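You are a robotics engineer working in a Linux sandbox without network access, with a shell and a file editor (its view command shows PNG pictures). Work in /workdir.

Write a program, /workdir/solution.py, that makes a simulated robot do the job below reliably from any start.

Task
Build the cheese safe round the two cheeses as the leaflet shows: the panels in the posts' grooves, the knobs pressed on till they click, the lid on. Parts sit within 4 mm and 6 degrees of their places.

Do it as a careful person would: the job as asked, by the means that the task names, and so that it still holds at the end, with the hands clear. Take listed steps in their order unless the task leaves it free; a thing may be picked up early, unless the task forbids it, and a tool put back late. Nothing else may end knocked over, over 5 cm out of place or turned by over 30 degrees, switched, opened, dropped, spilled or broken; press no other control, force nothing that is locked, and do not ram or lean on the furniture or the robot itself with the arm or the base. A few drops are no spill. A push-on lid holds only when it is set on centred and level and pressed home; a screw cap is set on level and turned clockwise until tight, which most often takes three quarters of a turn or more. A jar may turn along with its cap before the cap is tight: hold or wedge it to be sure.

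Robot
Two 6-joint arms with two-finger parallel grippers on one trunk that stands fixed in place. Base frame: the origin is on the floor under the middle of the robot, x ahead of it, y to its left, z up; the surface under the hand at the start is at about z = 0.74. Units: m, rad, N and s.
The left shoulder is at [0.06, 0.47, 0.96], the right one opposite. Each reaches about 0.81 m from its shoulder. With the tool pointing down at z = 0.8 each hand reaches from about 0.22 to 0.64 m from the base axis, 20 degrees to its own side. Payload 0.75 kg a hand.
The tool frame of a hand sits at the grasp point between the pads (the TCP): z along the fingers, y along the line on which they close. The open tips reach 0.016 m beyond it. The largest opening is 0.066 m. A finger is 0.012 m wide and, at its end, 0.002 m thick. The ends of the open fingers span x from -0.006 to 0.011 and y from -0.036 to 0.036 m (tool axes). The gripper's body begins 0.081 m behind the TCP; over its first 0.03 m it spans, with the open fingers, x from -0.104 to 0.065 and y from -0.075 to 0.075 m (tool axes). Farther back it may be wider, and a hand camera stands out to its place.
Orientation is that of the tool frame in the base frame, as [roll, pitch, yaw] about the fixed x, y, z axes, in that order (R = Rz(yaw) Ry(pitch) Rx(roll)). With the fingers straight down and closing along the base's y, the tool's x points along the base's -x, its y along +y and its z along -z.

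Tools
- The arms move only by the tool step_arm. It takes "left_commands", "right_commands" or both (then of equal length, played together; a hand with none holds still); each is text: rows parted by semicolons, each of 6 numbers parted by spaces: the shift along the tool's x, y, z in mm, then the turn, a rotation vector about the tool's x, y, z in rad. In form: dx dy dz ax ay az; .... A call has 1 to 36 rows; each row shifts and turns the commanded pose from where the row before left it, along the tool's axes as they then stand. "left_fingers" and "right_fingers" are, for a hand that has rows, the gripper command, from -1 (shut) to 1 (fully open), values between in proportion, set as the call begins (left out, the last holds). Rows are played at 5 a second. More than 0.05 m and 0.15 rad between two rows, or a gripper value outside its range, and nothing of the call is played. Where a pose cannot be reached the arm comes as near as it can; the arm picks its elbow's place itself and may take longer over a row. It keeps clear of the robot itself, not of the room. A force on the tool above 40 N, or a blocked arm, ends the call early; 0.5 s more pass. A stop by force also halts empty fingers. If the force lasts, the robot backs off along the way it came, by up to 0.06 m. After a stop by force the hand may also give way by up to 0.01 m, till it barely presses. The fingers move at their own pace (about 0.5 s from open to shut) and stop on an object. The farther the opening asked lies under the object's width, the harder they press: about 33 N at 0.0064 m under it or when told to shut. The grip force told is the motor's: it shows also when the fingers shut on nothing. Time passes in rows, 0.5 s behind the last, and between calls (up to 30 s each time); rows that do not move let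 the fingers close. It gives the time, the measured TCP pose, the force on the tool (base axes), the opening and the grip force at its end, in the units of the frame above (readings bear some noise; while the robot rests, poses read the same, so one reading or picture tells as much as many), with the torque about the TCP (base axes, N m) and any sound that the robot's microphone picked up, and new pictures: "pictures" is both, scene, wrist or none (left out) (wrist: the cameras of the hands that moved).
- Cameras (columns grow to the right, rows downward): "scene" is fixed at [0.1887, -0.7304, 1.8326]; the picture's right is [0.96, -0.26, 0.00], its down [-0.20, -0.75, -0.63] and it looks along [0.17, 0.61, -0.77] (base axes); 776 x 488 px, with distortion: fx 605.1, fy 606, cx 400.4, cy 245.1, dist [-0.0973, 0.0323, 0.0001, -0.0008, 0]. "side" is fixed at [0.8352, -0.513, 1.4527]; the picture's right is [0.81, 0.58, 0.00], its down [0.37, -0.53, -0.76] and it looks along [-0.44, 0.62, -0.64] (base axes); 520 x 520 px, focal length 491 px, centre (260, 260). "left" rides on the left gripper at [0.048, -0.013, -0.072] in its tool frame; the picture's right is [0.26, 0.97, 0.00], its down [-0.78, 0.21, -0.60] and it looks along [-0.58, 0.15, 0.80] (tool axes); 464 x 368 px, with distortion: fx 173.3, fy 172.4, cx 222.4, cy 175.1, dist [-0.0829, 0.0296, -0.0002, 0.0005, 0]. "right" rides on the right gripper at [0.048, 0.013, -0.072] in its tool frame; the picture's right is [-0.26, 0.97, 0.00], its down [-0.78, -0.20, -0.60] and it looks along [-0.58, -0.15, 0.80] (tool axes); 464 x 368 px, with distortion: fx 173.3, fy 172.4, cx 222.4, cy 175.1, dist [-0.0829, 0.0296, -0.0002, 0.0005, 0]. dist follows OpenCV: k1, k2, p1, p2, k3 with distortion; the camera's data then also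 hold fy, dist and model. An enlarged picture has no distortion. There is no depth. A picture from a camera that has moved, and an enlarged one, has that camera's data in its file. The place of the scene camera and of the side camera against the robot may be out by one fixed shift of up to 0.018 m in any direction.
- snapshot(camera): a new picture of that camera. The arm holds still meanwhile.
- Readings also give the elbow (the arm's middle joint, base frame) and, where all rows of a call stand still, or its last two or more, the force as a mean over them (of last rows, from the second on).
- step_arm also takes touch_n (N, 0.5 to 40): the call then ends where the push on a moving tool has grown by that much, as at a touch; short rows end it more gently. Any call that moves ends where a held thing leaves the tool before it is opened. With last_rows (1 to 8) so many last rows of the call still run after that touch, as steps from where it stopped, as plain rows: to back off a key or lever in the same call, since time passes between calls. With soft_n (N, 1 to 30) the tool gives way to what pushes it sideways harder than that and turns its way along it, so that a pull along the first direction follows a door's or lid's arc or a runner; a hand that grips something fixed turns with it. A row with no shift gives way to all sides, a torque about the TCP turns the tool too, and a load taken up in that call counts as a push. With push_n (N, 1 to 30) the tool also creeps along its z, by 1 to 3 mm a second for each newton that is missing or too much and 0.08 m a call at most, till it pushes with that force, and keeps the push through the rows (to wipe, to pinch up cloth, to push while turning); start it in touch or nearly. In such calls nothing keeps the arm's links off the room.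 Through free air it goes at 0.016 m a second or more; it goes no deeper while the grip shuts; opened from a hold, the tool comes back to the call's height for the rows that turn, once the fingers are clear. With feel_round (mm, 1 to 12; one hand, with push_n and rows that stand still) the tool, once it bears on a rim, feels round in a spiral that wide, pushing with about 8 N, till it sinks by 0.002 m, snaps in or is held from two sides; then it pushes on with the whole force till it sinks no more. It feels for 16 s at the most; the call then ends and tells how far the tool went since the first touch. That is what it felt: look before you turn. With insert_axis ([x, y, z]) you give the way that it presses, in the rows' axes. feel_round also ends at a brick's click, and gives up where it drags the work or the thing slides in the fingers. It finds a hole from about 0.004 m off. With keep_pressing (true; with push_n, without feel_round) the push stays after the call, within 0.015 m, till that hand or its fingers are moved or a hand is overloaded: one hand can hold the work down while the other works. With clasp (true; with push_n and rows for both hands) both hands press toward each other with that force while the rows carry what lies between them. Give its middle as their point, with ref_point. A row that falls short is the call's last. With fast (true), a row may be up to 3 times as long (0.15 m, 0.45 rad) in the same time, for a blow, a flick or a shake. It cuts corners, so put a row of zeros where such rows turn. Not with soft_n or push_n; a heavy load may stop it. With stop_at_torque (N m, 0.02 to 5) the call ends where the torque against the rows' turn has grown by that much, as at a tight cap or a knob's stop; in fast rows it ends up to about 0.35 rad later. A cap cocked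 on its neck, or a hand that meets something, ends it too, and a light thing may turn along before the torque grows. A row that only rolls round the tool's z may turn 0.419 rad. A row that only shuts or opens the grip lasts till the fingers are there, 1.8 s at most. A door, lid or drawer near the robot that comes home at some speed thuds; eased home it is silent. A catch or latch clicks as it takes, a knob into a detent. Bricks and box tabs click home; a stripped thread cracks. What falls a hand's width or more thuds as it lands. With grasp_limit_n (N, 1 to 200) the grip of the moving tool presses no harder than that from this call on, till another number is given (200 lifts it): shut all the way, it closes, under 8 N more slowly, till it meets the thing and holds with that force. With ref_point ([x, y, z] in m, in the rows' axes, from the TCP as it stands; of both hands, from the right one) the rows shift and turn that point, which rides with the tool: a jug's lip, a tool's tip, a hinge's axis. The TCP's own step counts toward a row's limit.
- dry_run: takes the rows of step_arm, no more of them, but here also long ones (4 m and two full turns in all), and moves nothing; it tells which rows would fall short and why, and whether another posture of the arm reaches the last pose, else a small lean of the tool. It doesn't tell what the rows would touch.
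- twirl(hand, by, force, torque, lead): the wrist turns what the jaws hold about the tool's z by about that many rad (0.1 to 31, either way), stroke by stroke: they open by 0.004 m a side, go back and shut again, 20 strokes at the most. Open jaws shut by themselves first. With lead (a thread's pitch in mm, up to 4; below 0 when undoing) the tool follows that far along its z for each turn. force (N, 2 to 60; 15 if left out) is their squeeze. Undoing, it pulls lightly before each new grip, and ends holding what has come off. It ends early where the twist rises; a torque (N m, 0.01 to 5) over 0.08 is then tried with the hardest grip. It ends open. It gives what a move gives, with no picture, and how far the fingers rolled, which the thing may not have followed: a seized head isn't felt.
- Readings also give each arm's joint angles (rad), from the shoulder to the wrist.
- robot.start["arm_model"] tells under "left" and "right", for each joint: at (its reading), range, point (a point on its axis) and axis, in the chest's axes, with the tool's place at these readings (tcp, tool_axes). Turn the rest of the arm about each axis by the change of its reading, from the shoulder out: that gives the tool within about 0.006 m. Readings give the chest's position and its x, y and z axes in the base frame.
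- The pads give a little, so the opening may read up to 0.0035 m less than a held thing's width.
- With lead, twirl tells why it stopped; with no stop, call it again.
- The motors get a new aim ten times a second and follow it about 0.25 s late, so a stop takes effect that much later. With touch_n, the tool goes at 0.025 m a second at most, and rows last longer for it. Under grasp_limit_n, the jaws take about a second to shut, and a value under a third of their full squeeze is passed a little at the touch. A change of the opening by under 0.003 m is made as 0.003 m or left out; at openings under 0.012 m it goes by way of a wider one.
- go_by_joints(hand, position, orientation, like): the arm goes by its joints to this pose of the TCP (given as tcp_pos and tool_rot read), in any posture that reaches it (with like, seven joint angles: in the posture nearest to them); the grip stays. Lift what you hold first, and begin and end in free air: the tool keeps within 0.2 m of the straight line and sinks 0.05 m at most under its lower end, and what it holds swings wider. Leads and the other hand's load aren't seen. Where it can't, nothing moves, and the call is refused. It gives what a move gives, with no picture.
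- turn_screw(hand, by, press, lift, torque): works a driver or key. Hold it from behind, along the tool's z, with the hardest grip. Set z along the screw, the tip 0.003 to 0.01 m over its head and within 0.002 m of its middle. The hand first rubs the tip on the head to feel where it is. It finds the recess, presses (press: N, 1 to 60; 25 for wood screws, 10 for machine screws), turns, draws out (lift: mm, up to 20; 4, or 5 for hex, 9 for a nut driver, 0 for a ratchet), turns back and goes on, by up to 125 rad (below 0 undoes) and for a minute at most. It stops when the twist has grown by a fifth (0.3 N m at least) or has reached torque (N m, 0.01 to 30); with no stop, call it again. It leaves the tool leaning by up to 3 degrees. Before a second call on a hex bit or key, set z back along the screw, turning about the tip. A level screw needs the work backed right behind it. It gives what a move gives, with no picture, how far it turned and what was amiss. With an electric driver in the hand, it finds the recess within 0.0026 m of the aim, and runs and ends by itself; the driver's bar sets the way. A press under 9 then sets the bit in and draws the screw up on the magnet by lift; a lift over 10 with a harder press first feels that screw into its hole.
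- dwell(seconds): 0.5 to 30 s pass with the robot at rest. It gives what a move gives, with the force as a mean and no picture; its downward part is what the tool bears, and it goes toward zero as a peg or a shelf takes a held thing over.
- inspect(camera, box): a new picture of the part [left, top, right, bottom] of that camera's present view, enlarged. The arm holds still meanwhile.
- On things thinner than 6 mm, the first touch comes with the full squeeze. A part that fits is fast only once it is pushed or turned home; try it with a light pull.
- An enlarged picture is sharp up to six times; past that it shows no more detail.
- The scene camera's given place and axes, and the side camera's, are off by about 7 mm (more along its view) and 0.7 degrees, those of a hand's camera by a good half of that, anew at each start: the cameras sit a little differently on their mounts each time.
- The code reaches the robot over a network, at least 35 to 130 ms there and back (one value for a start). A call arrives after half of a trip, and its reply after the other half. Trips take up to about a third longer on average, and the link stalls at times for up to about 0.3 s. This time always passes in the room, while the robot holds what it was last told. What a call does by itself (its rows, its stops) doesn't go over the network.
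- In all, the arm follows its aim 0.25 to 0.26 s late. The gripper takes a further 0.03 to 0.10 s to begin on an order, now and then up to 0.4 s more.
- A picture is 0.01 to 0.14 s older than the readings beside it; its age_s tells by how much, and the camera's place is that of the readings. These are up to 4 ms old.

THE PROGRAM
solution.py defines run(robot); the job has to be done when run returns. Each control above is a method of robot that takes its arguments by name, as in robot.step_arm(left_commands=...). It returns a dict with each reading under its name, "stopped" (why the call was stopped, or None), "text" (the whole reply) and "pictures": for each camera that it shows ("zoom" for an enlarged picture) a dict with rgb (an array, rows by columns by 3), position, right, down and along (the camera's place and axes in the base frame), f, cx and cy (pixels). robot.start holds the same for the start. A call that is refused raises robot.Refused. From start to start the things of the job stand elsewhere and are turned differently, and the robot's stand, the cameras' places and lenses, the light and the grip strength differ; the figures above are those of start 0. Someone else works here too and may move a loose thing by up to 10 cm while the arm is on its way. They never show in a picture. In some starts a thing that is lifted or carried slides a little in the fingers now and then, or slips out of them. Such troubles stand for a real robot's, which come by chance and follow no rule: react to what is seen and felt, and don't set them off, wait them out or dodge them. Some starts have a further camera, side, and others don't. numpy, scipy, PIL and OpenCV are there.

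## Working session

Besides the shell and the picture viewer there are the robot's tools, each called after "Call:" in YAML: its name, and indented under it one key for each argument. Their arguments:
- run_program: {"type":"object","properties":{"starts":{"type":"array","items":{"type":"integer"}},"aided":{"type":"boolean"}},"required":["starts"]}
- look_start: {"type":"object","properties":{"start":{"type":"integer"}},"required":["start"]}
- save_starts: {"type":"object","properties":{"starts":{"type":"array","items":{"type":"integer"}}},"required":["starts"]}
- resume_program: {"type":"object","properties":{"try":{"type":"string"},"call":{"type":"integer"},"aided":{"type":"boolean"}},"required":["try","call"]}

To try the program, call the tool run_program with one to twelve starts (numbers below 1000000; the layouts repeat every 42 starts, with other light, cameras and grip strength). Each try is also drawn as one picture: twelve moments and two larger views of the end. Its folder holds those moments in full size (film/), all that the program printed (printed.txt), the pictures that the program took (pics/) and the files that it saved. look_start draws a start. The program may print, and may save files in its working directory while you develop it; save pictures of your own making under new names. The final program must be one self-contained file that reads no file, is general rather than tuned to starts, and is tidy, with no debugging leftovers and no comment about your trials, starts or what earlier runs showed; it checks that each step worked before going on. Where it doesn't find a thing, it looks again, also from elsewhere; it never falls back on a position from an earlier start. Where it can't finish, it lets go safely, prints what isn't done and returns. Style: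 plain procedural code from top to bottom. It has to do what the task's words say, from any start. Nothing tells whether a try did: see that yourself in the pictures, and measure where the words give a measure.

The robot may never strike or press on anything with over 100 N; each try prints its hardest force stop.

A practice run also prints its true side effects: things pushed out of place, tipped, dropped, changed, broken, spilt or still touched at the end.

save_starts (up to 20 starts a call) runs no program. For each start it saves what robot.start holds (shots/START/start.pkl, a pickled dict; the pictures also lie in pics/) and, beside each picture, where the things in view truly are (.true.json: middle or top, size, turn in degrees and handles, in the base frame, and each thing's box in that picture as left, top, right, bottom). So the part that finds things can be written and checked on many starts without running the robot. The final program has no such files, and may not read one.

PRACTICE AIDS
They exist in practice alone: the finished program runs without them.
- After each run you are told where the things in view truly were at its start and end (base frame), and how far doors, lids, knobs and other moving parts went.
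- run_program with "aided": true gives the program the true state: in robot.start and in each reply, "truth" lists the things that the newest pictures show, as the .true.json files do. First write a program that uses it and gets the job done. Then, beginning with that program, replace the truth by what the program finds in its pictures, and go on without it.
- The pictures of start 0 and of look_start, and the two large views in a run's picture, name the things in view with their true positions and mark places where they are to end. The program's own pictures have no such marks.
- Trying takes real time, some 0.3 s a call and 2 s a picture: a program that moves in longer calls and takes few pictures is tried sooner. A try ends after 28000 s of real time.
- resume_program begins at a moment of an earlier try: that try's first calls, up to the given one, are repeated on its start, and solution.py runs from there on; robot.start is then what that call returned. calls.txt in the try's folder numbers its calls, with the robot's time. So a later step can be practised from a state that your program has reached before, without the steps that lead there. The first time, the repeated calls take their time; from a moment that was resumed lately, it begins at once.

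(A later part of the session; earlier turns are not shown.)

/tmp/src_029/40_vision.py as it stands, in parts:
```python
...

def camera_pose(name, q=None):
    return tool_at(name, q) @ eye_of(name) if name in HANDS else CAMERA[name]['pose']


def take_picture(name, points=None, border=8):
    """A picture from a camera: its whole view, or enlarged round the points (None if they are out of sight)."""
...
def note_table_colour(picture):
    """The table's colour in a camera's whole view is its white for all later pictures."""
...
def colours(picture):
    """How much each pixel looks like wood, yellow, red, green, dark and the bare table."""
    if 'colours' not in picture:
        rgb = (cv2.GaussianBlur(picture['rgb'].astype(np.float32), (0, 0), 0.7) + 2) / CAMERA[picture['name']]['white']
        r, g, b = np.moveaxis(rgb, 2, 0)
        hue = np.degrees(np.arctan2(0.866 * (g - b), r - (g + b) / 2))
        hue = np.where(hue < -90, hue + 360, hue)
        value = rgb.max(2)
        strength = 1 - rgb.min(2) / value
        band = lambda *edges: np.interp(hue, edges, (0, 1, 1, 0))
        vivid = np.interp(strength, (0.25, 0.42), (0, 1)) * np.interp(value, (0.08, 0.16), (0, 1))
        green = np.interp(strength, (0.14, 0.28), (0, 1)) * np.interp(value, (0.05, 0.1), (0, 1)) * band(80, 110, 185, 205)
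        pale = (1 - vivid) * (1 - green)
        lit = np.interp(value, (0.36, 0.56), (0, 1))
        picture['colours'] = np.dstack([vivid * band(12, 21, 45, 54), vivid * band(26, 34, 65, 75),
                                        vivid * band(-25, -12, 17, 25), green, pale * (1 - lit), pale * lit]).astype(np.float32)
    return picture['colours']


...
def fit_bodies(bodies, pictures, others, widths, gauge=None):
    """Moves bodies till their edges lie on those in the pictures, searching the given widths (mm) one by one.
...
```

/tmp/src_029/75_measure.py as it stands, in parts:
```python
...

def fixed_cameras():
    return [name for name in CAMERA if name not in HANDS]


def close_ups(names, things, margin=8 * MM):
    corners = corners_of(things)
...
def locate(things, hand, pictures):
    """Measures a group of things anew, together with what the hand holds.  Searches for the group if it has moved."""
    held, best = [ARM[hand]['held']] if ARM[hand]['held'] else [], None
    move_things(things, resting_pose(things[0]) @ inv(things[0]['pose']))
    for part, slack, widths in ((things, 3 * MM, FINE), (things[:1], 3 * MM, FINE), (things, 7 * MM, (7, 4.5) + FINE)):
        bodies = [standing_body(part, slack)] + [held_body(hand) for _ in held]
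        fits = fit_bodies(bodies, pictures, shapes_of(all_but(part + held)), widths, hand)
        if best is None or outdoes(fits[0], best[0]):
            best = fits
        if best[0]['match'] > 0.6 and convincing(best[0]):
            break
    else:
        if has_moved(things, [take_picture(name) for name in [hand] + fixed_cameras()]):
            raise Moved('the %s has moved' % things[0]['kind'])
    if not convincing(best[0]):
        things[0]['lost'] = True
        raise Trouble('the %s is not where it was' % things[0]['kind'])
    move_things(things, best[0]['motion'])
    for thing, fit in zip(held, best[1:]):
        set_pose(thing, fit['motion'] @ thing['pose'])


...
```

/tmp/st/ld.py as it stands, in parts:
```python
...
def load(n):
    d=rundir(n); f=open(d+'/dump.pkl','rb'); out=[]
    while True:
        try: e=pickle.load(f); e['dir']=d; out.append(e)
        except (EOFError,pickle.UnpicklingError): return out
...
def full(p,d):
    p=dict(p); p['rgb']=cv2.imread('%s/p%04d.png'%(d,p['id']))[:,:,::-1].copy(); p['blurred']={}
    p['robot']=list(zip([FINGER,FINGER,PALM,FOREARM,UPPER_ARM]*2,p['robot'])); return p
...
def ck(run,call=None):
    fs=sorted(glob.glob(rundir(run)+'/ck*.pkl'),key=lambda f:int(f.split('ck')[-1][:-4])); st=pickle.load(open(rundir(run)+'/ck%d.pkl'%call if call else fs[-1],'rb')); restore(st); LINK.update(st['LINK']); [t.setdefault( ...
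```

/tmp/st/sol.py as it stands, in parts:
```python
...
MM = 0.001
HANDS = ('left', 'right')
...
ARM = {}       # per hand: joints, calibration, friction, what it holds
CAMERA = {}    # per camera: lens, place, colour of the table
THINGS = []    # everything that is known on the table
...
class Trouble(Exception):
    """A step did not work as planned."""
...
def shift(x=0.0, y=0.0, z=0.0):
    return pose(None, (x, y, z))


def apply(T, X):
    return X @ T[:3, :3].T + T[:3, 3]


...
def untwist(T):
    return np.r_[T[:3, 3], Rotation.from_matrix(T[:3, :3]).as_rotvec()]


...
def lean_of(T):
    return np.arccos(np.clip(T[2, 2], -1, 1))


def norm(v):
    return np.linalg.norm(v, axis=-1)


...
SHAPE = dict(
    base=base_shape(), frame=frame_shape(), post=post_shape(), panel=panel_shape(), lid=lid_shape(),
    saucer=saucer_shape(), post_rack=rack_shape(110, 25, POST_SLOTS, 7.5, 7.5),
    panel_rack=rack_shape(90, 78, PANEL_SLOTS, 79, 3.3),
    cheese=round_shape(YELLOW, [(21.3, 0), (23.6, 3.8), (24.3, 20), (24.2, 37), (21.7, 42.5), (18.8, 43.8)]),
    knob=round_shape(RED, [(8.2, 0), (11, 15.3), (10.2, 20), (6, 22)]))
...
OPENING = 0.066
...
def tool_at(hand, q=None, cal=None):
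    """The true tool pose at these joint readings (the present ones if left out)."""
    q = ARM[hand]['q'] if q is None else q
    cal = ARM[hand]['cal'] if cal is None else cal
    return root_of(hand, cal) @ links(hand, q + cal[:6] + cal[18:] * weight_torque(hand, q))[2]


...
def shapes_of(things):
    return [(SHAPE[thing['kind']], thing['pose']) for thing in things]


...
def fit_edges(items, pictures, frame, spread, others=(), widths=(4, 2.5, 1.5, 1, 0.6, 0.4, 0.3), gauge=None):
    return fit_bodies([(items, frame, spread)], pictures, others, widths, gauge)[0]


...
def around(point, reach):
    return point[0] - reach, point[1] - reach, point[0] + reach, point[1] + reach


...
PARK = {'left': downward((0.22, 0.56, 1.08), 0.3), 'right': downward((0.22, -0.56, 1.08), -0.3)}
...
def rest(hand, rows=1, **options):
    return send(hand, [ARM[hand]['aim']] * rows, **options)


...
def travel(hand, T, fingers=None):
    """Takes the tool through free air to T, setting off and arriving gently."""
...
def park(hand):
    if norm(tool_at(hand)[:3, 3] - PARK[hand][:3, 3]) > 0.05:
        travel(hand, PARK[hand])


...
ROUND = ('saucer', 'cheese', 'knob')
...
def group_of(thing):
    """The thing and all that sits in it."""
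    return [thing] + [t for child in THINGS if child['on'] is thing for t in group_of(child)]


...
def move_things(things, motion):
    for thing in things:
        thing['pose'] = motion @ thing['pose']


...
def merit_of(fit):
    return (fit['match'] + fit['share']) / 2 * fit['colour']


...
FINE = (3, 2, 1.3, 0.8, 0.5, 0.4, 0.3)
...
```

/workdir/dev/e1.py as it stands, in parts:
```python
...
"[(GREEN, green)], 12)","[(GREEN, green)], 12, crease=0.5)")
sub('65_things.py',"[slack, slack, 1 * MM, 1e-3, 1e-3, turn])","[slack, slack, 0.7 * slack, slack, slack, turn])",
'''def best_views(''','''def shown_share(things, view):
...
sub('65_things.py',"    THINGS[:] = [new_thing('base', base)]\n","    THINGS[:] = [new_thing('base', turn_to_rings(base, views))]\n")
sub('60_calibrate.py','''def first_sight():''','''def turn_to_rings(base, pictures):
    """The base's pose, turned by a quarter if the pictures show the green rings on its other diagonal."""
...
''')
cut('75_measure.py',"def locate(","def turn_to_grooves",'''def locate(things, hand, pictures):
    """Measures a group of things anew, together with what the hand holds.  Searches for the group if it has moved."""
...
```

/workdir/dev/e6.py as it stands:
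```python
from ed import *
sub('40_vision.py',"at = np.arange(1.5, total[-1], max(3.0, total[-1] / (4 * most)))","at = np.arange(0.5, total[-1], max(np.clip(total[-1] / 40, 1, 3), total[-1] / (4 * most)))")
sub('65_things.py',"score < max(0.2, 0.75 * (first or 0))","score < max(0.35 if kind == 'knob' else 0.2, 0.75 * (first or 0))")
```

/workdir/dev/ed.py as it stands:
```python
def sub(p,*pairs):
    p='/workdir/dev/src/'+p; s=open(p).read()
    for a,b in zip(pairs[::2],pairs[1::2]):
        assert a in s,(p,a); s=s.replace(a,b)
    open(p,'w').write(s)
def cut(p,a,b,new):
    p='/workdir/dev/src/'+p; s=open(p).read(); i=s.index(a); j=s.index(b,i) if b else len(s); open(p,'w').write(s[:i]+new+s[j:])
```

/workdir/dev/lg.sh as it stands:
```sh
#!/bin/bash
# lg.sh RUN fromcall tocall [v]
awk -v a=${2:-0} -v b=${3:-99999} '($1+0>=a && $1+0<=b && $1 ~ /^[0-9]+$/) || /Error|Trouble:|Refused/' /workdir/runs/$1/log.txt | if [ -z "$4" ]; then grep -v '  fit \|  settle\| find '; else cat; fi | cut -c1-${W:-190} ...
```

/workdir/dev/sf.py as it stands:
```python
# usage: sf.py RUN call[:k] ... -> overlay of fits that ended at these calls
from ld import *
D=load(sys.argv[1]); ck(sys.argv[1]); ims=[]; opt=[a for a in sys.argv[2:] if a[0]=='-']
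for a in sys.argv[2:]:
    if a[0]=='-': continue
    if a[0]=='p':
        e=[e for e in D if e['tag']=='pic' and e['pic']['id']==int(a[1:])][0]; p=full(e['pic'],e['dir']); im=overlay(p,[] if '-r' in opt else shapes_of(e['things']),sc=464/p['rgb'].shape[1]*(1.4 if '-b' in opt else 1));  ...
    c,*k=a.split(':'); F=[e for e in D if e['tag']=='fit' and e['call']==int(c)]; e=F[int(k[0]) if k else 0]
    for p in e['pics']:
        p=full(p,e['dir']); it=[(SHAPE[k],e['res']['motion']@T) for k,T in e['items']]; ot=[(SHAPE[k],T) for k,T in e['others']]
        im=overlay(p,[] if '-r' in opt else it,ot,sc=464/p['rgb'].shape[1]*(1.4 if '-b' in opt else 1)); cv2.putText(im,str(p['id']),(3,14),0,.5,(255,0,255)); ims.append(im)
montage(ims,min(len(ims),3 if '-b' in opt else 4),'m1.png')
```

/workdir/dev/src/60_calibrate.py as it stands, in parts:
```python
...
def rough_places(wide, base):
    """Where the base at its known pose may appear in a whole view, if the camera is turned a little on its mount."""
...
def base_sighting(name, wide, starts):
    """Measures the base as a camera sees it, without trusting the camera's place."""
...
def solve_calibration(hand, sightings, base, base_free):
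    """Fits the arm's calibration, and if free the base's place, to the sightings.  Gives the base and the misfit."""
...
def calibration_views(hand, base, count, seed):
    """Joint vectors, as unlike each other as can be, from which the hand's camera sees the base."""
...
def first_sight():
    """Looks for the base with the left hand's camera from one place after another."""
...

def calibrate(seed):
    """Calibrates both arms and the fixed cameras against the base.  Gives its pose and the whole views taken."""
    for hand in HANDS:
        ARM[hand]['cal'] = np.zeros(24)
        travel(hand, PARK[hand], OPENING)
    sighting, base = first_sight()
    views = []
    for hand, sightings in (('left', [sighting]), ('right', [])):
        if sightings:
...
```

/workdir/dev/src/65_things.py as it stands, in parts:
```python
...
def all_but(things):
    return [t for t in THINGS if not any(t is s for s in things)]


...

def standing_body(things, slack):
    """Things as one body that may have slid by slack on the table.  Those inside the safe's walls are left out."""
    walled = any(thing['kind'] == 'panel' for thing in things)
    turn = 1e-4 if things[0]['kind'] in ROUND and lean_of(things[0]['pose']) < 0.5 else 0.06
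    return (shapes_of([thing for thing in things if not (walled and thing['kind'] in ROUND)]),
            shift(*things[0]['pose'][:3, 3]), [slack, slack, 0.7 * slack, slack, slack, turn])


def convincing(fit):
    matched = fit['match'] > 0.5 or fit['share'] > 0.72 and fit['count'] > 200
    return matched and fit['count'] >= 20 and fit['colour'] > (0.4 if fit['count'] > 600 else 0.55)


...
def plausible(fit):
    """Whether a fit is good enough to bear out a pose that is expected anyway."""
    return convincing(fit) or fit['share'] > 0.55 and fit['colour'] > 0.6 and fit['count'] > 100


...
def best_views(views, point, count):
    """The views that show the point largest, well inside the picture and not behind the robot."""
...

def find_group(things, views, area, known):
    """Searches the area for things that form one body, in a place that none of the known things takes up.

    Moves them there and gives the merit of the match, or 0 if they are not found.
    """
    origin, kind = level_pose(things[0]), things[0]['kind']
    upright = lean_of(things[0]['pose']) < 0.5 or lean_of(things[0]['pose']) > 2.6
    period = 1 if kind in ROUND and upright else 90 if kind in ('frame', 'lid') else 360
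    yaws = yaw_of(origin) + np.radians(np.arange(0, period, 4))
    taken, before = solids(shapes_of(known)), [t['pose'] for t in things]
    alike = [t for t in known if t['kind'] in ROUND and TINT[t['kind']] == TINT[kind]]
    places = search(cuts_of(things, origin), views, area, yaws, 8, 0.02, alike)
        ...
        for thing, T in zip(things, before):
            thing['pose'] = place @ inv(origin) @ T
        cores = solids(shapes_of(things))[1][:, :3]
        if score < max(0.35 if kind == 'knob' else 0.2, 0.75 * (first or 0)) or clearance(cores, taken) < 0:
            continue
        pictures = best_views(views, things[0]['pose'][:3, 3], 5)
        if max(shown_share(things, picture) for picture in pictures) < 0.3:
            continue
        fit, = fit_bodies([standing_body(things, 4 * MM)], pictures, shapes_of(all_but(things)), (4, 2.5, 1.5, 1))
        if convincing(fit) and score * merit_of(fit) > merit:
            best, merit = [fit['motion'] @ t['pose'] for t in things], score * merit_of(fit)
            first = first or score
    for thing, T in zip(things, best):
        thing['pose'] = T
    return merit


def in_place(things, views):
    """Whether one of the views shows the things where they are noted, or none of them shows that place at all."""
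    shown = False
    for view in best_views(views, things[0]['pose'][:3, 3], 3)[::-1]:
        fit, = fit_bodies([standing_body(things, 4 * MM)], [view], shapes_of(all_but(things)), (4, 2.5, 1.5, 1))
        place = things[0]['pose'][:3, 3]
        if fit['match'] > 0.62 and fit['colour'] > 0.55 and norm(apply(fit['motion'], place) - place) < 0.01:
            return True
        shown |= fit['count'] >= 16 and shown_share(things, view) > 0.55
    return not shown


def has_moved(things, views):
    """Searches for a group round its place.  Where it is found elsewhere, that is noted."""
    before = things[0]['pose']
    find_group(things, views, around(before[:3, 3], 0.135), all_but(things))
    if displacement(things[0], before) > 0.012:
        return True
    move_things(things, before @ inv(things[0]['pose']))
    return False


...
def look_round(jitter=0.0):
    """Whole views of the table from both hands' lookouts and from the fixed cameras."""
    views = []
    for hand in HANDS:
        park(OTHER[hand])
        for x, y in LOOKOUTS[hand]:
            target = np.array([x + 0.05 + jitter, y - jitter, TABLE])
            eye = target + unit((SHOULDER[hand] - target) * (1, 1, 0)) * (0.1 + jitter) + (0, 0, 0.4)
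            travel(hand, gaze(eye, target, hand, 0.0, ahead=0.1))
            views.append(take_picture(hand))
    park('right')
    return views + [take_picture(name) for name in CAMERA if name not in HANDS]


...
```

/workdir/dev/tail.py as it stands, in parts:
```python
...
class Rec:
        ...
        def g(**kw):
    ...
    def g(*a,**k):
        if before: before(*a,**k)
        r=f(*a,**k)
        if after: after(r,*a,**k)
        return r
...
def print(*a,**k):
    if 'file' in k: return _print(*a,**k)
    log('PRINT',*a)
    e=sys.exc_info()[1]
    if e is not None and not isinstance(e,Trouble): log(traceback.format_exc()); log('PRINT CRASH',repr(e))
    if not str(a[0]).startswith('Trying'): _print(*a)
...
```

```bash
cd /workdir/dev && python sf.py 033_start232 1523 1392 957 && W=150 bash lg.sh 033_start232 1500 1524 v 2>/dev/null| tail -20; cd ..;  W=150 bash dev/lg.sh 033_start232 1500 1524 v | tail -20
```

```text
1507 2355 settle [-0.6 0.8 0.5 -1.5 -0.9 1.7]
1509 2356 fit lid 1 [1509] m0.68 s0.69 c1.00 n299 [ 0.2 0.2 -2.5 -0.2 0.1 1.5]
1511 2358 lower 0.0 [-1.8 0.1 -1.6 -0.6 -4.1 2.6] F [3.1 0.4 4.4]
1513 2360 settle [ 0.5 0. 0.4 0.4 -1. 1.1]
1515 2362 closed 22.2 32.9
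1518 2365 fit lid 1 [1518] m0.74 s0.74 c0.97 n239 [-0.3 1.7 -0.4 24.3 5.4 -4.6]
1518 2365 grip moved 2.8 w 22.2
1518 2365 set_into left
1518 2365 ===== set cpu 294 wall 2320
1522 2378 fit lid 1 [1522] m0.74 s0.73 c0.99 n224 [-0.1 0.4 0. 0.6 1.1 -6.1]
1522 2378 grip moved 1.0 w 22.2
1523 2378 fit base 10 [1522, 1523] m0.53 s0.61 c0.28 n93 [-0.1 0.4 -1.8 -0. -0.6 1.6]
1523 2378 fit lid 1 [1522, 1523] m0.73 s0.73 c0.99 n459 [ 0. 0.2 0.1 2. -1.2 0.2]
1523 2378 fit base 1 [1522, 1523] m0.00 s0.00 c0.00 n0 [0. 0. 0. 0. 0. 0.]
1523 2378 fit lid 1 [1522, 1523] m0.72 s0.72 c0.99 n460 [ 0. 0.2 0.1 1.2 -1. 0. ]
1523 2378 fit base 10 [1522, 1523] m0.56 s0.64 c0.31 n93 [-0. 0.4 -2.1 0.6 -2.5 0.7]
1523 2378 fit lid 1 [1522, 1523] m0.72 s0.72 c0.99 n460 [ 0.1 0.1 0.1 -0.3 -1.6 0.6]
1524 2378 find base 0.00 [483.9 300.9 740. ] 80.9
1524 2378 PRINT Trying again: the base is not where it was.
1524 2378 ===== recover cpu 299 wall 2335
1507 2355 settle [-0.6 0.8 0.5 -1.5 -0.9 1.7]
1509 2356 fit lid 1 [1509] m0.68 s0.69 c1.00 n299 [ 0.2 0.2 -2.5 -0.2 0.1 1.5]
1511 2358 lower 0.0 [-1.8 0.1 -1.6 -0.6 -4.1 2.6] F [3.1 0.4 4.4]
1513 2360 settle [ 0.5 0. 0.4 0.4 -1. 1.1]
1515 2362 closed 22.2 32.9
1518 2365 fit lid 1 [1518] m0.74 s0.74 c0.97 n239 [-0.3 1.7 -0.4 24.3 5.4 -4.6]
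1518 2365 grip moved 2.8 w 22.2
1518 2365 set_into left
1518 2365 ===== set cpu 294 wall 2320
1522 2378 fit lid 1 [1522] m0.74 s0.73 c0.99 n224 [-0.1 0.4 0. 0.6 1.1 -6.1]
1522 2378 grip moved 1.0 w 22.2
1523 2378 fit base 10 [1522, 1523] m0.53 s0.61 c0.28 n93 [-0.1 0.4 -1.8 -0. -0.6 1.6]
1523 2378 fit lid 1 [1522, 1523] m0.73 s0.73 c0.99 n459 [ 0. 0.2 0.1 2. -1.2 0.2]
1523 2378 fit base 1 [1522, 1523] m0.00 s0.00 c0.00 n0 [0. 0. 0. 0. 0. 0.]
1523 2378 fit lid 1 [1522, 1523] m0.72 s0.72 c0.99 n460 [ 0. 0.2 0.1 1.2 -1. 0. ]
1523 2378 fit base 10 [1522, 1523] m0.56 s0.64 c0.31 n93 [-0. 0.4 -2.1 0.6 -2.5 0.7]
1523 2378 fit lid 1 [1522, 1523] m0.72 s0.72 c0.99 n460 [ 0.1 0.1 0.1 -0.3 -1.6 0.6]
1524 2378 find base 0.00 [483.9 300.9 740. ] 80.9
1524 2378 PRINT Trying again: the base is not where it was.
1524 2378 ===== recover cpu 299 wall 2335
```

View /workdir/dev/m1.png

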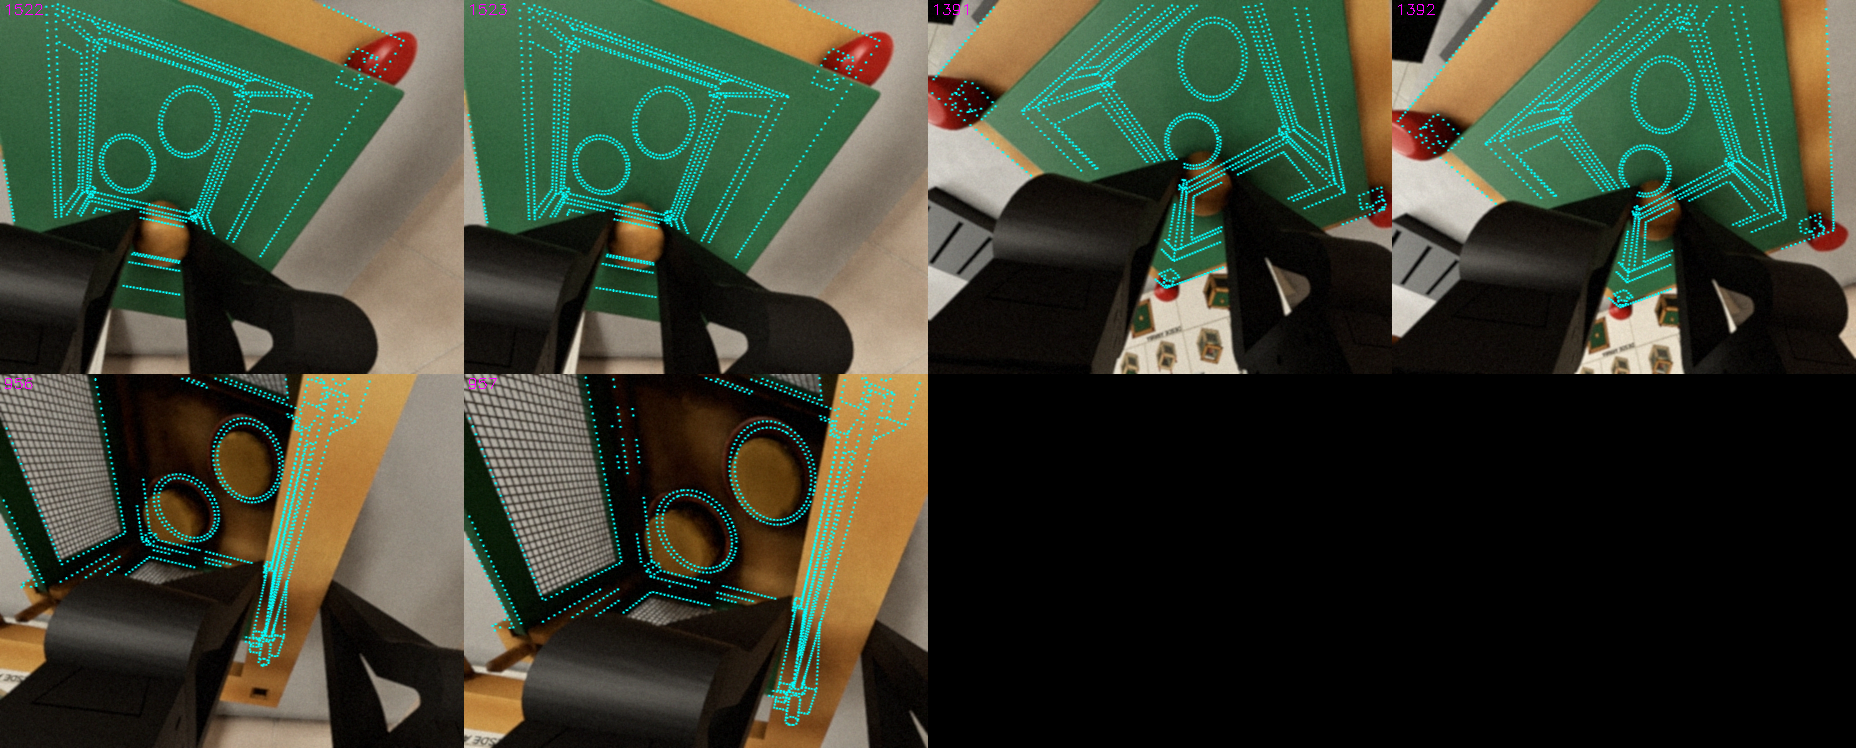

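```bash
cd /workdir/dev && cat > t71.py <<'EOF'
# scores of right and wrong fits of the base's group at close range, by variant
from ld import *
out=[]
for run in sys.argv[3:]:
    rnd=np.random.default_rng(0)
    D=load(run); ck(run); seen=set(); E=[]; TH={e['pic']['id']:e['things'] for e in D if e['tag']=='pic' and e['pic']}
    for e in D:
        if e['tag']=='fit' and e['gauge'] in HANDS and e['items'][0][0]=='base' and tuple(e['widths'])==FINE and e['call'] not in seen and len(e['items'])>5:
            seen.add(e['call']); E.append(e)
    E=[e for e in E if e['res']['share']>0.42]
    E=sorted(E,key=lambda e:merit_of(e['res']))
    E=E[:12:3]+E[12::10]
    for e in E:
        P=[full(p,e['dir']) for p in e['pics']]; THINGS[:]=TH[e['pics'][-1]['id']]; G=group_of(THINGS[0])
        move_things(G,e['items'][0][1]@inv(G[0]['pose']))
        held=[x for x in D if x['tag']=='fit' and x['call']==e['call'] and x['items'][0][0]!='base' and len(x['pics'])==len(P)][:1]
        ot=[(SHAPE[k],T) for k,T in e['others']]+[(SHAPE[k],T) for x in held for k,T in x['items']]
        F=e['frame']; row=[]
        for v in sys.argv[2]:
            out_=[t for t in G if any(g['kind']=='panel' for g in G) and t['kind'] in dict(A=ROUND,B=(),C=('saucer','cheese'))[v]]
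            it=shapes_of([t for t in G if not any(t is x for x in out_)])
            r=fit_edges(it,P,F,e['spread'],ot+(shapes_of(out_) if v=='C' else []),FINE,e['gauge'])
            top=apply(G[0]['pose'],np.array([[0,0,0.15]]))
            row.append((r['match'],r['share'],r['colour'],r['count'],norm(apply(r['motion'],top)-apply(e['res']['motion'],top))[0]*1e3))
        out.append((run,e['call'],len(G),row))
        print(run,e['call'],len(G),' | '.join('m%.2f s%.2f c%.2f n%4d d%.1f'%x for x in row),flush=True)
print(np.mean([r[3] for r in out],0))
EOF
time python t71.py x ABC 033_start232 033_start231 033_start220 033_start229 033_start233
```

```text
033_start232 957 13 m0.55 s0.53 c0.29 n 867 d0.0 | m0.66 s0.64 c0.55 n 956 d0.2 | m0.61 s0.61 c0.38 n 624 d0.1
033_start232 1655 18 m0.58 s0.64 c0.31 n  87 d0.0 | m0.80 s0.83 c0.59 n  72 d0.1 | m0.80 s0.83 c0.57 n  77 d0.1
033_start232 1718 18 m0.61 s0.68 c0.32 n  95 d0.0 | m0.81 s0.85 c0.62 n  80 d0.5 | m0.80 s0.84 c0.61 n  84 d0.5
033_start232 1011 13 m0.63 s0.61 c0.50 n 830 d0.0 | m0.66 s0.67 c0.67 n 839 d0.2 | m0.67 s0.67 c0.59 n 679 d0.2
033_start232 1392 18 m0.71 s0.67 c0.47 n 216 d0.1 | m0.82 s0.81 c0.77 n 176 d0.5 | m0.82 s0.82 c0.78 n 183 d0.4
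033_start232 1046 14 m0.72 s0.74 c0.67 n 469 d0.1 | m0.73 s0.74 c0.75 n 489 d0.1 | m0.77 s0.79 c0.74 n 418 d0.1
033_start232 1386 18 m0.81 s0.79 c0.71 n 153 d0.0 | m0.88 s0.88 c0.86 n 142 d0.1 | m0.88 s0.90 c0.88 n 150 d0.1
033_start232 588 8 m0.77 s0.75 c0.84 n1028 d0.0 | m0.77 s0.75 c0.84 n1028 d0.0 | m0.77 s0.75 c0.84 n1028 d0.0
033_start232 1097 15 m0.71 s0.76 c0.97 n 499 d0.0 | m0.71 s0.76 c0.97 n 456 d0.1 | m0.71 s0.76 c0.96 n 505 d0.1
033_start231 1436 13 m0.62 s0.66 c0.51 n1461 d0.2 | m0.70 s0.72 c0.66 n1468 d0.6 | m0.70 s0.75 c0.62 n1183 d0.1
033_start231 1551 16 m0.70 s0.69 c0.71 n1091 d0.0 | m0.74 s0.74 c0.82 n1044 d0.1 | m0.75 s0.76 c0.83 n 994 d0.1
033_start231 1714 18 m0.74 s0.72 c0.71 n1210 d0.0 | m0.80 s0.78 c0.85 n1111 d0.1 | m0.83 s0.81 c0.86 n1058 d0.1
033_start231 1609 17 m0.75 s0.74 c0.71 n 887 d0.0 | m0.79 s0.77 c0.82 n 854 d0.1 | m0.82 s0.81 c0.84 n 811 d0.2
033_start231 997 10 m0.76 s0.74 c0.73 n1547 d0.3 | m0.75 s0.74 c0.82 n1175 d0.2 | m0.80 s0.78 c0.81 n1393 d0.2
033_start231 1005 10 m0.75 s0.73 c0.76 n1616 d0.3 | m0.74 s0.74 c0.84 n1247 d0.2 | m0.79 s0.78 c0.84 n1455 d0.2
033_start231 1591 16 m0.78 s0.78 c0.79 n 742 d0.4 | m0.77 s0.76 c0.81 n 723 d0.3 | m0.80 s0.81 c0.83 n 693 d0.5
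033_start231 740 6 m0.81 s0.80 c0.87 n1541 d0.2 | m0.81 s0.80 c0.87 n1541 d0.2 | m0.81 s0.80 c0.87 n1541 d0.2
033_start220 988 13 m0.71 s0.68 c0.57 n1316 d0.4 | m0.77 s0.75 c0.73 n1339 d0.4 | m0.79 s0.78 c0.68 n1056 d0.3
033_start220 1246 18 m0.71 s0.71 c0.67 n 958 d0.0 | m0.81 s0.79 c0.82 n 919 d0.2 | m0.82 s0.80 c0.82 n 875 d0.2
033_start220 1004 14 m0.78 s0.73 c0.69 n1766 d0.0 | m0.80 s0.78 c0.79 n1768 d0.0 | m0.81 s0.79 c0.77 n1567 d0.0
033_start220 924 12 m0.81 s0.79 c0.72 n1576 d0.3 | m0.81 s0.80 c0.73 n1459 d0.3 | m0.82 s0.81 c0.75 n1506 d0.3
033_start220 915 12 m0.81 s0.80 c0.76 n1758 d0.2 | m0.82 s0.81 c0.77 n1620 d0.2 | m0.84 s0.82 c0.78 n1689 d0.2
033_start220 698 10 m0.79 s0.76 c0.83 n1724 d0.0 | m0.78 s0.80 c0.90 n1626 d0.1 | m0.82 s0.83 c0.91 n1536 d0.0
033_start220 669 9 m0.78 s0.79 c0.88 n1227 d0.5 | m0.78 s0.79 c0.88 n1227 d0.5 | m0.78 s0.79 c0.88 n1227 d0.5
033_start220 1214 17 m0.83 s0.84 c0.95 n 424 d0.1 | m0.82 s0.84 c0.96 n 393 d0.2 | m0.82 s0.84 c0.96 n 427 d0.2
033_start229 1540 13 m0.70 s0.68 c0.58 n1357 d0.4 | m0.77 s0.76 c0.76 n1343 d0.7 | m0.77 s0.77 c0.71 n1085 d0.4
033_start229 1787 18 m0.66 s0.67 c0.68 n 978 d0.0 | m0.72 s0.73 c0.83 n 905 d0.2 | m0.74 s0.74 c0.82 n 871 d0.1
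033_start229 1653 16 m0.71 s0.73 c0.74 n1188 d0.0 | m0.83 s0.80 c0.85 n1088 d0.1 | m0.83 s0.82 c0.86 n1114 d0.2
033_start229 1711 17 m0.74 s0.74 c0.77 n 882 d0.0 | m0.81 s0.81 c0.87 n 814 d0.2 | m0.82 s0.83 c0.88 n 826 d0.1
033_start229 1418 12 m0.77 s0.76 c0.76 n1944 d0.0 | m0.78 s0.79 c0.80 n1882 d0.1 | m0.81 s0.82 c0.82 n2107 d0.0
033_start229 1577 14 m0.80 s0.79 c0.82 n1310 d0.2 | m0.78 s0.79 c0.83 n1255 d0.3 | m0.82 s0.82 c0.86 n1249 d0.2
033_start229 1203 9 m0.80 s0.79 c0.87 n1849 d0.2 | m0.80 s0.79 c0.87 n1849 d0.2 | m0.80 s0.79 c0.87 n1849 d0.2
033_start229 1008 6 m0.81 s0.83 c0.94 n1684 d0.0 | m0.81 s0.83 c0.94 n1684 d0.0 | m0.81 s0.83 c0.94 n1684 d0.0
033_start233 1047 13 m0.71 s0.70 c0.61 n1392 d0.9 | m0.78 s0.78 c0.75 n1720 d1.3 | m0.79 s0.80 c0.74 n1149 d1.2
033_start233 828 10 m0.68 s0.72 c0.70 n1967 d0.3 | m0.74 s0.76 c0.77 n1904 d0.2 | m0.76 s0.78 c0.76 n1750 d0.4
033_start233 854 11 m0.76 s0.71 c0.70 n1989 d0.0 | m0.80 s0.76 c0.77 n2261 d0.1 | m0.82 s0.78 c0.76 n2087 d0.0
033_start233 1282 18 m0.73 s0.73 c0.73 n1220 d0.0 | m0.81 s0.79 c0.85 n1141 d0.2 | m0.82 s0.81 c0.85 n1131 d0.2
033_start233 667 7 m0.65 s0.72 c0.80 n2038 d0.1 | m0.65 s0.72 c0.80 n2038 d0.1 | m0.65 s0.72 c0.80 n2038 d0.1
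033_start233 1152 15 m0.79 s0.76 c0.80 n1119 d0.2 | m0.80 s0.78 c0.83 n1063 d0.3 | m0.80 s0.80 c0.83 n1040 d0.2
033_start233 681 8 m0.76 s0.77 c0.86 n1891 d0.0 | m0.76 s0.77 c0.86 n1891 d0.0 | m0.76 s0.77 c0.86 n1891 d0.0
033_start233 590 6 m0.80 s0.81 c0.91 n2164 d0.0 | m0.80 s0.81 c0.91 n2164 d0.0 | m0.80 s0.81 c0.91 n2164 d0.0
[[   0.73    0.73    0.71 1220.98    0.13]
 [   0.77    0.78    0.8  1189.12    0.24]
 [   0.79    0.79    0.8  1141.32    0.2 ]]
real	0m52.976s
user	1m4.752s
sys	0m0.342s
```

```bash
cd /workdir/dev && python - <<'EOF'
from ed import *
cut('65_things.py','def standing_body','def convincing','''def standing_body(things, slack):
    """Things as one body that may have slid by slack on the table."""
    turn = 1e-4 if things[0]['kind'] in ROUND and lean_of(things[0]['pose']) < 0.5 else 0.06
    return shapes_of(things), shift(*things[0]['pose'][:3, 3]), [slack, slack, 0.7 * slack, slack, slack, turn]


def rough_fit(things, views):
    return fit_bodies([standing_body(things, 4 * MM)], views, shapes_of(all_but(things)), (4, 2.5, 1.5, 1))[0]


''')
sub('65_things.py',
"""        fit, = fit_bodies([standing_body(things, 4 * MM)], pictures, shapes_of(all_but(things)), (4, 2.5, 1.5, 1))
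        if convincing(fit) and score * merit_of(fit) > merit:""",
"""        fit = rough_fit(things, pictures)
        if convincing(fit) and merit_of(fit) > least and score * merit_of(fit) > merit:""",
"def find_group(things, views, area, known):","def find_group(things, views, area, known, least=0.0):",
"Moves them there and gives the merit of the match, or 0 if they are not found.","Moves them there and gives the merit of the match, or 0 if no fit has more than the least merit.",
"        fit, = fit_bodies([standing_body(things, 4 * MM)], [view], shapes_of(all_but(things)), (4, 2.5, 1.5, 1))\n        place = things[0]['pose'][:3, 3]\n",
"        fit, place = rough_fit(things, [view]), things[0]['pose'][:3, 3]\n",
'''Where it is found elsewhere, that is noted."""
    before = things[0]['pose']
    find_group(things, views, around(before[:3, 3], 0.135), all_but(things))
''','''Where it fits better elsewhere, that is noted."""
    before = things[0]['pose']
    here = rough_fit(things, best_views(views, before[:3, 3], 5))
    find_group(things, views, around(before[:3, 3], 0.135), all_but(things), merit_of(here) * (here['count'] >= 20))
''')
sub('40_vision.py',
"        band = lambda *edges: np.interp(hue, edges, (0, 1, 1, 0))\n","        band = lambda *edges, turn=0: np.interp(hue + turn, edges, (0, 1, 1, 0))\n",
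"""        lit = np.interp(value, (0.36, 0.56), (0, 1))
        picture['colours'] = np.dstack([vivid * band(12, 21, 45, 54), vivid * band(26, 34, 65, 75),
                                        vivid * band(-25, -12, 17, 25), green, pale * (1 - lit), pale * lit]).astype(np.float32)
""","""        bright, shade = np.interp(value, (0.36, 0.56), (0, 1)), np.interp(value, (0.15, 0.4), (5, 0))
        layers = [vivid * band(12, 21, 45, 54, turn=shade), vivid * band(26, 34, 65, 75, turn=shade),
                  vivid * band(-25, -12, 17, 25), green, pale * (1 - bright), pale * bright]
        picture['colours'] = np.dstack(layers).astype(np.float32)
""")
sub('75_measure.py',"    if not convincing(best[0]):\n        things[0]['lost']","    if not plausible(best[0]):\n        things[0]['lost']")
cut('60_calibrate.py','def calibrate(seed)',None,'''def place_camera(name, base):
    """Finds a fixed camera's true place from how it sees the base.  Tells whether it sees enough of it for that."""
    wide = take_picture(name)
    note_table_colour(wide)
    sighting = base_sighting(name, wide, rough_places(wide, base))
    if sighting and norm(untwist(inv(wide['pose']) @ base @ inv(sighting['seen']))) < 0.07:
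        CAMERA[name]['pose'] = base @ inv(sighting['seen'])
        return True
    return False


def calibrate(seed):
    """Calibrates both arms and the fixed cameras against the base.  Gives its pose and the whole views taken."""
    for hand in HANDS:
        ARM[hand]['cal'] = np.zeros(24)
        travel(hand, PARK[hand], OPENING)
    sighting, base = first_sight()
    views, unplaced = [], fixed_cameras()
    for hand, sightings in (('left', [sighting]), ('right', [])):
        if sightings:
            base = solve_calibration(hand, sightings, base, True)[0]
        for q in calibration_views(hand, base, 11, seed):
            if hand == 'right':
                unplaced = [name for name in unplaced if not place_camera(name, base)]
            travel(hand, tool_at(hand, q))
            rest(hand)
            views.append(take_picture(hand))
            if 'white' not in CAMERA[hand]:
                note_table_colour(views[-1])
            sighting = base_sighting(hand, views[-1], rough_places(views[-1], base))
            if sighting:
                sightings.append(sighting)
                base, misfit = solve_calibration(hand, sightings, base, hand == 'left')
        park(hand)
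        if len(sightings) < 6 or misfit > 8:
            raise Trouble('the %s arm could not be calibrated' % hand)
    for view in views:
        view['pose'] = camera_pose(view['name'], view['q'])
    for name in unplaced:
        del CAMERA[name]
    return base, views
''')
sub('75_measure.py','''def fixed_cameras():
    return [name for name in CAMERA if name not in HANDS]


''','')
sub('40_vision.py','def camera_pose(name','''def fixed_cameras():
    return [name for name in CAMERA if name not in HANDS]


def camera_pose(name''')
sub('65_things.py',"for name in CAMERA if name not in HANDS]","for name in fixed_cameras()]")
EOF
cd .. && python dev/build.py x_a.py && grep -c "no sight s" runs/0{29,31,33}_*/log.txt | grep -v ":0"; W=150 bash dev/lg.sh 033_start220 825 860 v | cut -c1-170 | grep -v "fit knob\|fit lid\|fit frame"
```

```text
2867 lines
imports ok
runs/033_start220/log.txt:1
runs/033_start232/log.txt:2
 828 1174 settle [0.6 0. 0.2 2. 1. 2.6]
 830 1175 fit panel_rack 2 [830] m0.82 s0.84 c0.86 n366 [-0. -0.4 0.6 0.1 -0.2 -1.4]
 830 1175 fit panel 1 [830] m0.91 s0.92 c0.99 n301 [ 0.1 0.5 0.6 -69.8 -2.4 -39.1]
 832 1178 lower 0.0 [ 0.3 0.5 -1.3 -0.8 -0.4 -6.4] F [-13.7 13.5 1.5]
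 832 1178 settle [ 0.3 0.5 -1.3 -0.8 -0.4 -6.4]
 834 1180 closed 5.0 33.0
 842 1189 fit panel 1 [841, 842] m0.87 s0.86 c0.82 n724 [-0.4 0.3 -1.3 46.1 22.6 21.1]
 842 1189 grip moved 6.4 w 5.1
 842 1189 set_into left
 842 1189 ===== set cpu 122 wall 1244
 842 1189 PRINT Trying again: the panel cannot be set in with this grip.
 842 1189 ===== recover cpu 122 wall 1244
 846 1190 fit base 8 [844] m0.83 s0.85 c0.88 n483 [-1.1 2.2 0.8 -0.1 -0.1 -2.6]
 846 1190 fit panel_rack 1 [846] m0.31 s0.41 c0.84 n242 [ 8.3 0.2 -2.7 0.4 -0. 6. ]
 846 1190 fit panel_rack 1 [844] m0.33 s0.37 c0.86 n280 [ -6.1 -0.5 0.4 0.1 -0.2 108.6]
 846 1190 fit panel_rack 1 [845] m0.00 s0.00 c0.00 n0 [0. 0. 0. 0. 0. 0.]
 846 1190 find panel_rack 0.00 [409.9 -18.8 740.6] -83.2
 846 1190 fit post_rack 1 [846] m0.00 s0.00 c0.00 n0 [0. 0. 0. 0. 0. 0.]
 846 1190 fit post_rack 1 [845] m0.00 s0.00 c0.00 n0 [0. 0. 0. 0. 0. 0.]
 846 1190 fit post_rack 1 [844] m0.00 s0.00 c0.00 n0 [0. 0. 0. 0. 0. 0.]
 846 1190 find knob 0.27 [332.8 247.5 737.4] 0.0
 846 1190 put_away left
 846 1190 set_into left
 846 1190 ===== set cpu 123 wall 1249
 847 1190 ! step_arm stopped in row 7 (left hand): the force on the tool passed its limit at 40 N (the readings are from after the stop); the comma
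 848 1194 PRINT Trying again: the left arm was stopped: stopped in row 7 (left hand): the force on the tool passed its limit at 40 N (the readings are
 848 1194 ===== recover cpu 123 wall 1252
 854 1197 fit base 8 [852] m0.83 s0.85 c0.86 n498 [-1. 2.3 0.9 -0.3 -0.2 -1.8]
 854 1197 fit panel_rack 1 [852] m0.90 s0.91 c0.86 n296 [-10.5 5.6 3. -0.1 -0.1 -20.8]
 854 1197 fit panel_rack 1 [854] m0.90 s0.90 c0.85 n218 [ -9.7 6. -0.3 0.2 -0.2 -20.6]
 854 1197 fit panel_rack 1 [853] m0.00 s0.00 c0.00 n0 [0. 0. 0. 0. 0. 0.]
 854 1197 fit panel_rack 1 [853, 854, 852] m0.51 s0.61 c0.75 n486 [ -6. 1.3 0.8 0.1 -0.5 -11.3]
 854 1197 fit panel_rack 1 [853, 852, 854] m0.25 s0.33 c0.55 n530 [-1. 2.4 2. -0.2 -0.2 1.3]
 854 1197 fit panel_rack 1 [853, 854, 852] m0.38 s0.45 c0.84 n446 [-0.4 -1.2 -2.5 0.7 -0.2 47.1]
 854 1197 fit panel_rack 1 [853, 854, 852] m0.18 s0.24 c0.66 n497 [ 3.5 1. -0.2 -0.1 -0.2 38.5]
 854 1197 fit panel_rack 1 [853, 852, 854] m0.29 s0.42 c0.81 n501 [ 1.9 3.4 -0.4 0.1 -0. 73.9]
 854 1197 fit panel_rack 1 [853, 854, 852] m0.18 s0.26 c0.59 n456 [ 0.2 -1.8 1. -0.1 -0.1 74. ]
 854 1197 fit panel_rack 1 [853, 854, 852] m0.27 s0.32 c0.64 n537 [-3.7 2.2 -0.4 0.1 -0.3 37.5]
 854 1197 find panel_rack 0.11 [441.4 -7.5 741.4] 96.2
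 854 1197 fit post_rack 1 [854] m0.00 s0.00 c0.00 n0 [0. 0. 0. 0. 0. 0.]
 854 1197 fit post_rack 1 [853] m0.00 s0.00 c0.00 n0 [0. 0. 0. 0. 0. 0.]
 854 1197 fit post_rack 1 [852] m0.00 s0.00 c0.00 n0 [0. 0. 0. 0. 0. 0.]
 854 1197 find knob 0.00 [333.8 244. 738.9] 0.0
 854 1197 STOCK moved [('panel_rack', array([441.4, -7.5, 741.4]))]
 854 1197 put_away left
 854 1197 set_into left
 854 1197 ===== set cpu 123 wall 1257
 858 1204 fit panel 1 [857, 858] m0.87 s0.85 c0.87 n585 [ -0.6 -0.2 -0.8 -43.2 11.9 -10.7]
 858 1204 grip moved 5.4 w 4.8
 859 1204 fit panel_rack 1 [857, 858, 859] m0.60 s0.65 c0.73 n1214 [ 0.6 -0.5 1.3 -0.5 -0.1 -9.2]
 859 1204 fit panel 1 [857, 858, 859] m0.88 s0.86 c0.84 n850 [ 0.2 0. 0.4 -1.9 1.1 -0.6]
 859 1204 fit panel_rack 1 [857, 858, 859] m0.60 s0.65 c0.73 n1214 [ 0.6 -0.5 1.3 -0.5 -0.1 -9.2]
 859 1204 fit panel 1 [857, 858, 859] m0.88 s0.86 c0.84 n850 [ 0.2 0. 0.4 -1.9 1.1 -0.6]
 859 1204 fit panel_rack 1 [857, 858, 859] m0.59 s0.65 c0.73 n1215 [ 0.6 -0.4 1.5 -1. -0.7 -9.5]
 859 1204 fit panel 1 [857, 858, 859] m0.88 s0.86 c0.84 n853 [ 0.2 0. 0.3 -1.9 0.3 -0.7]
```

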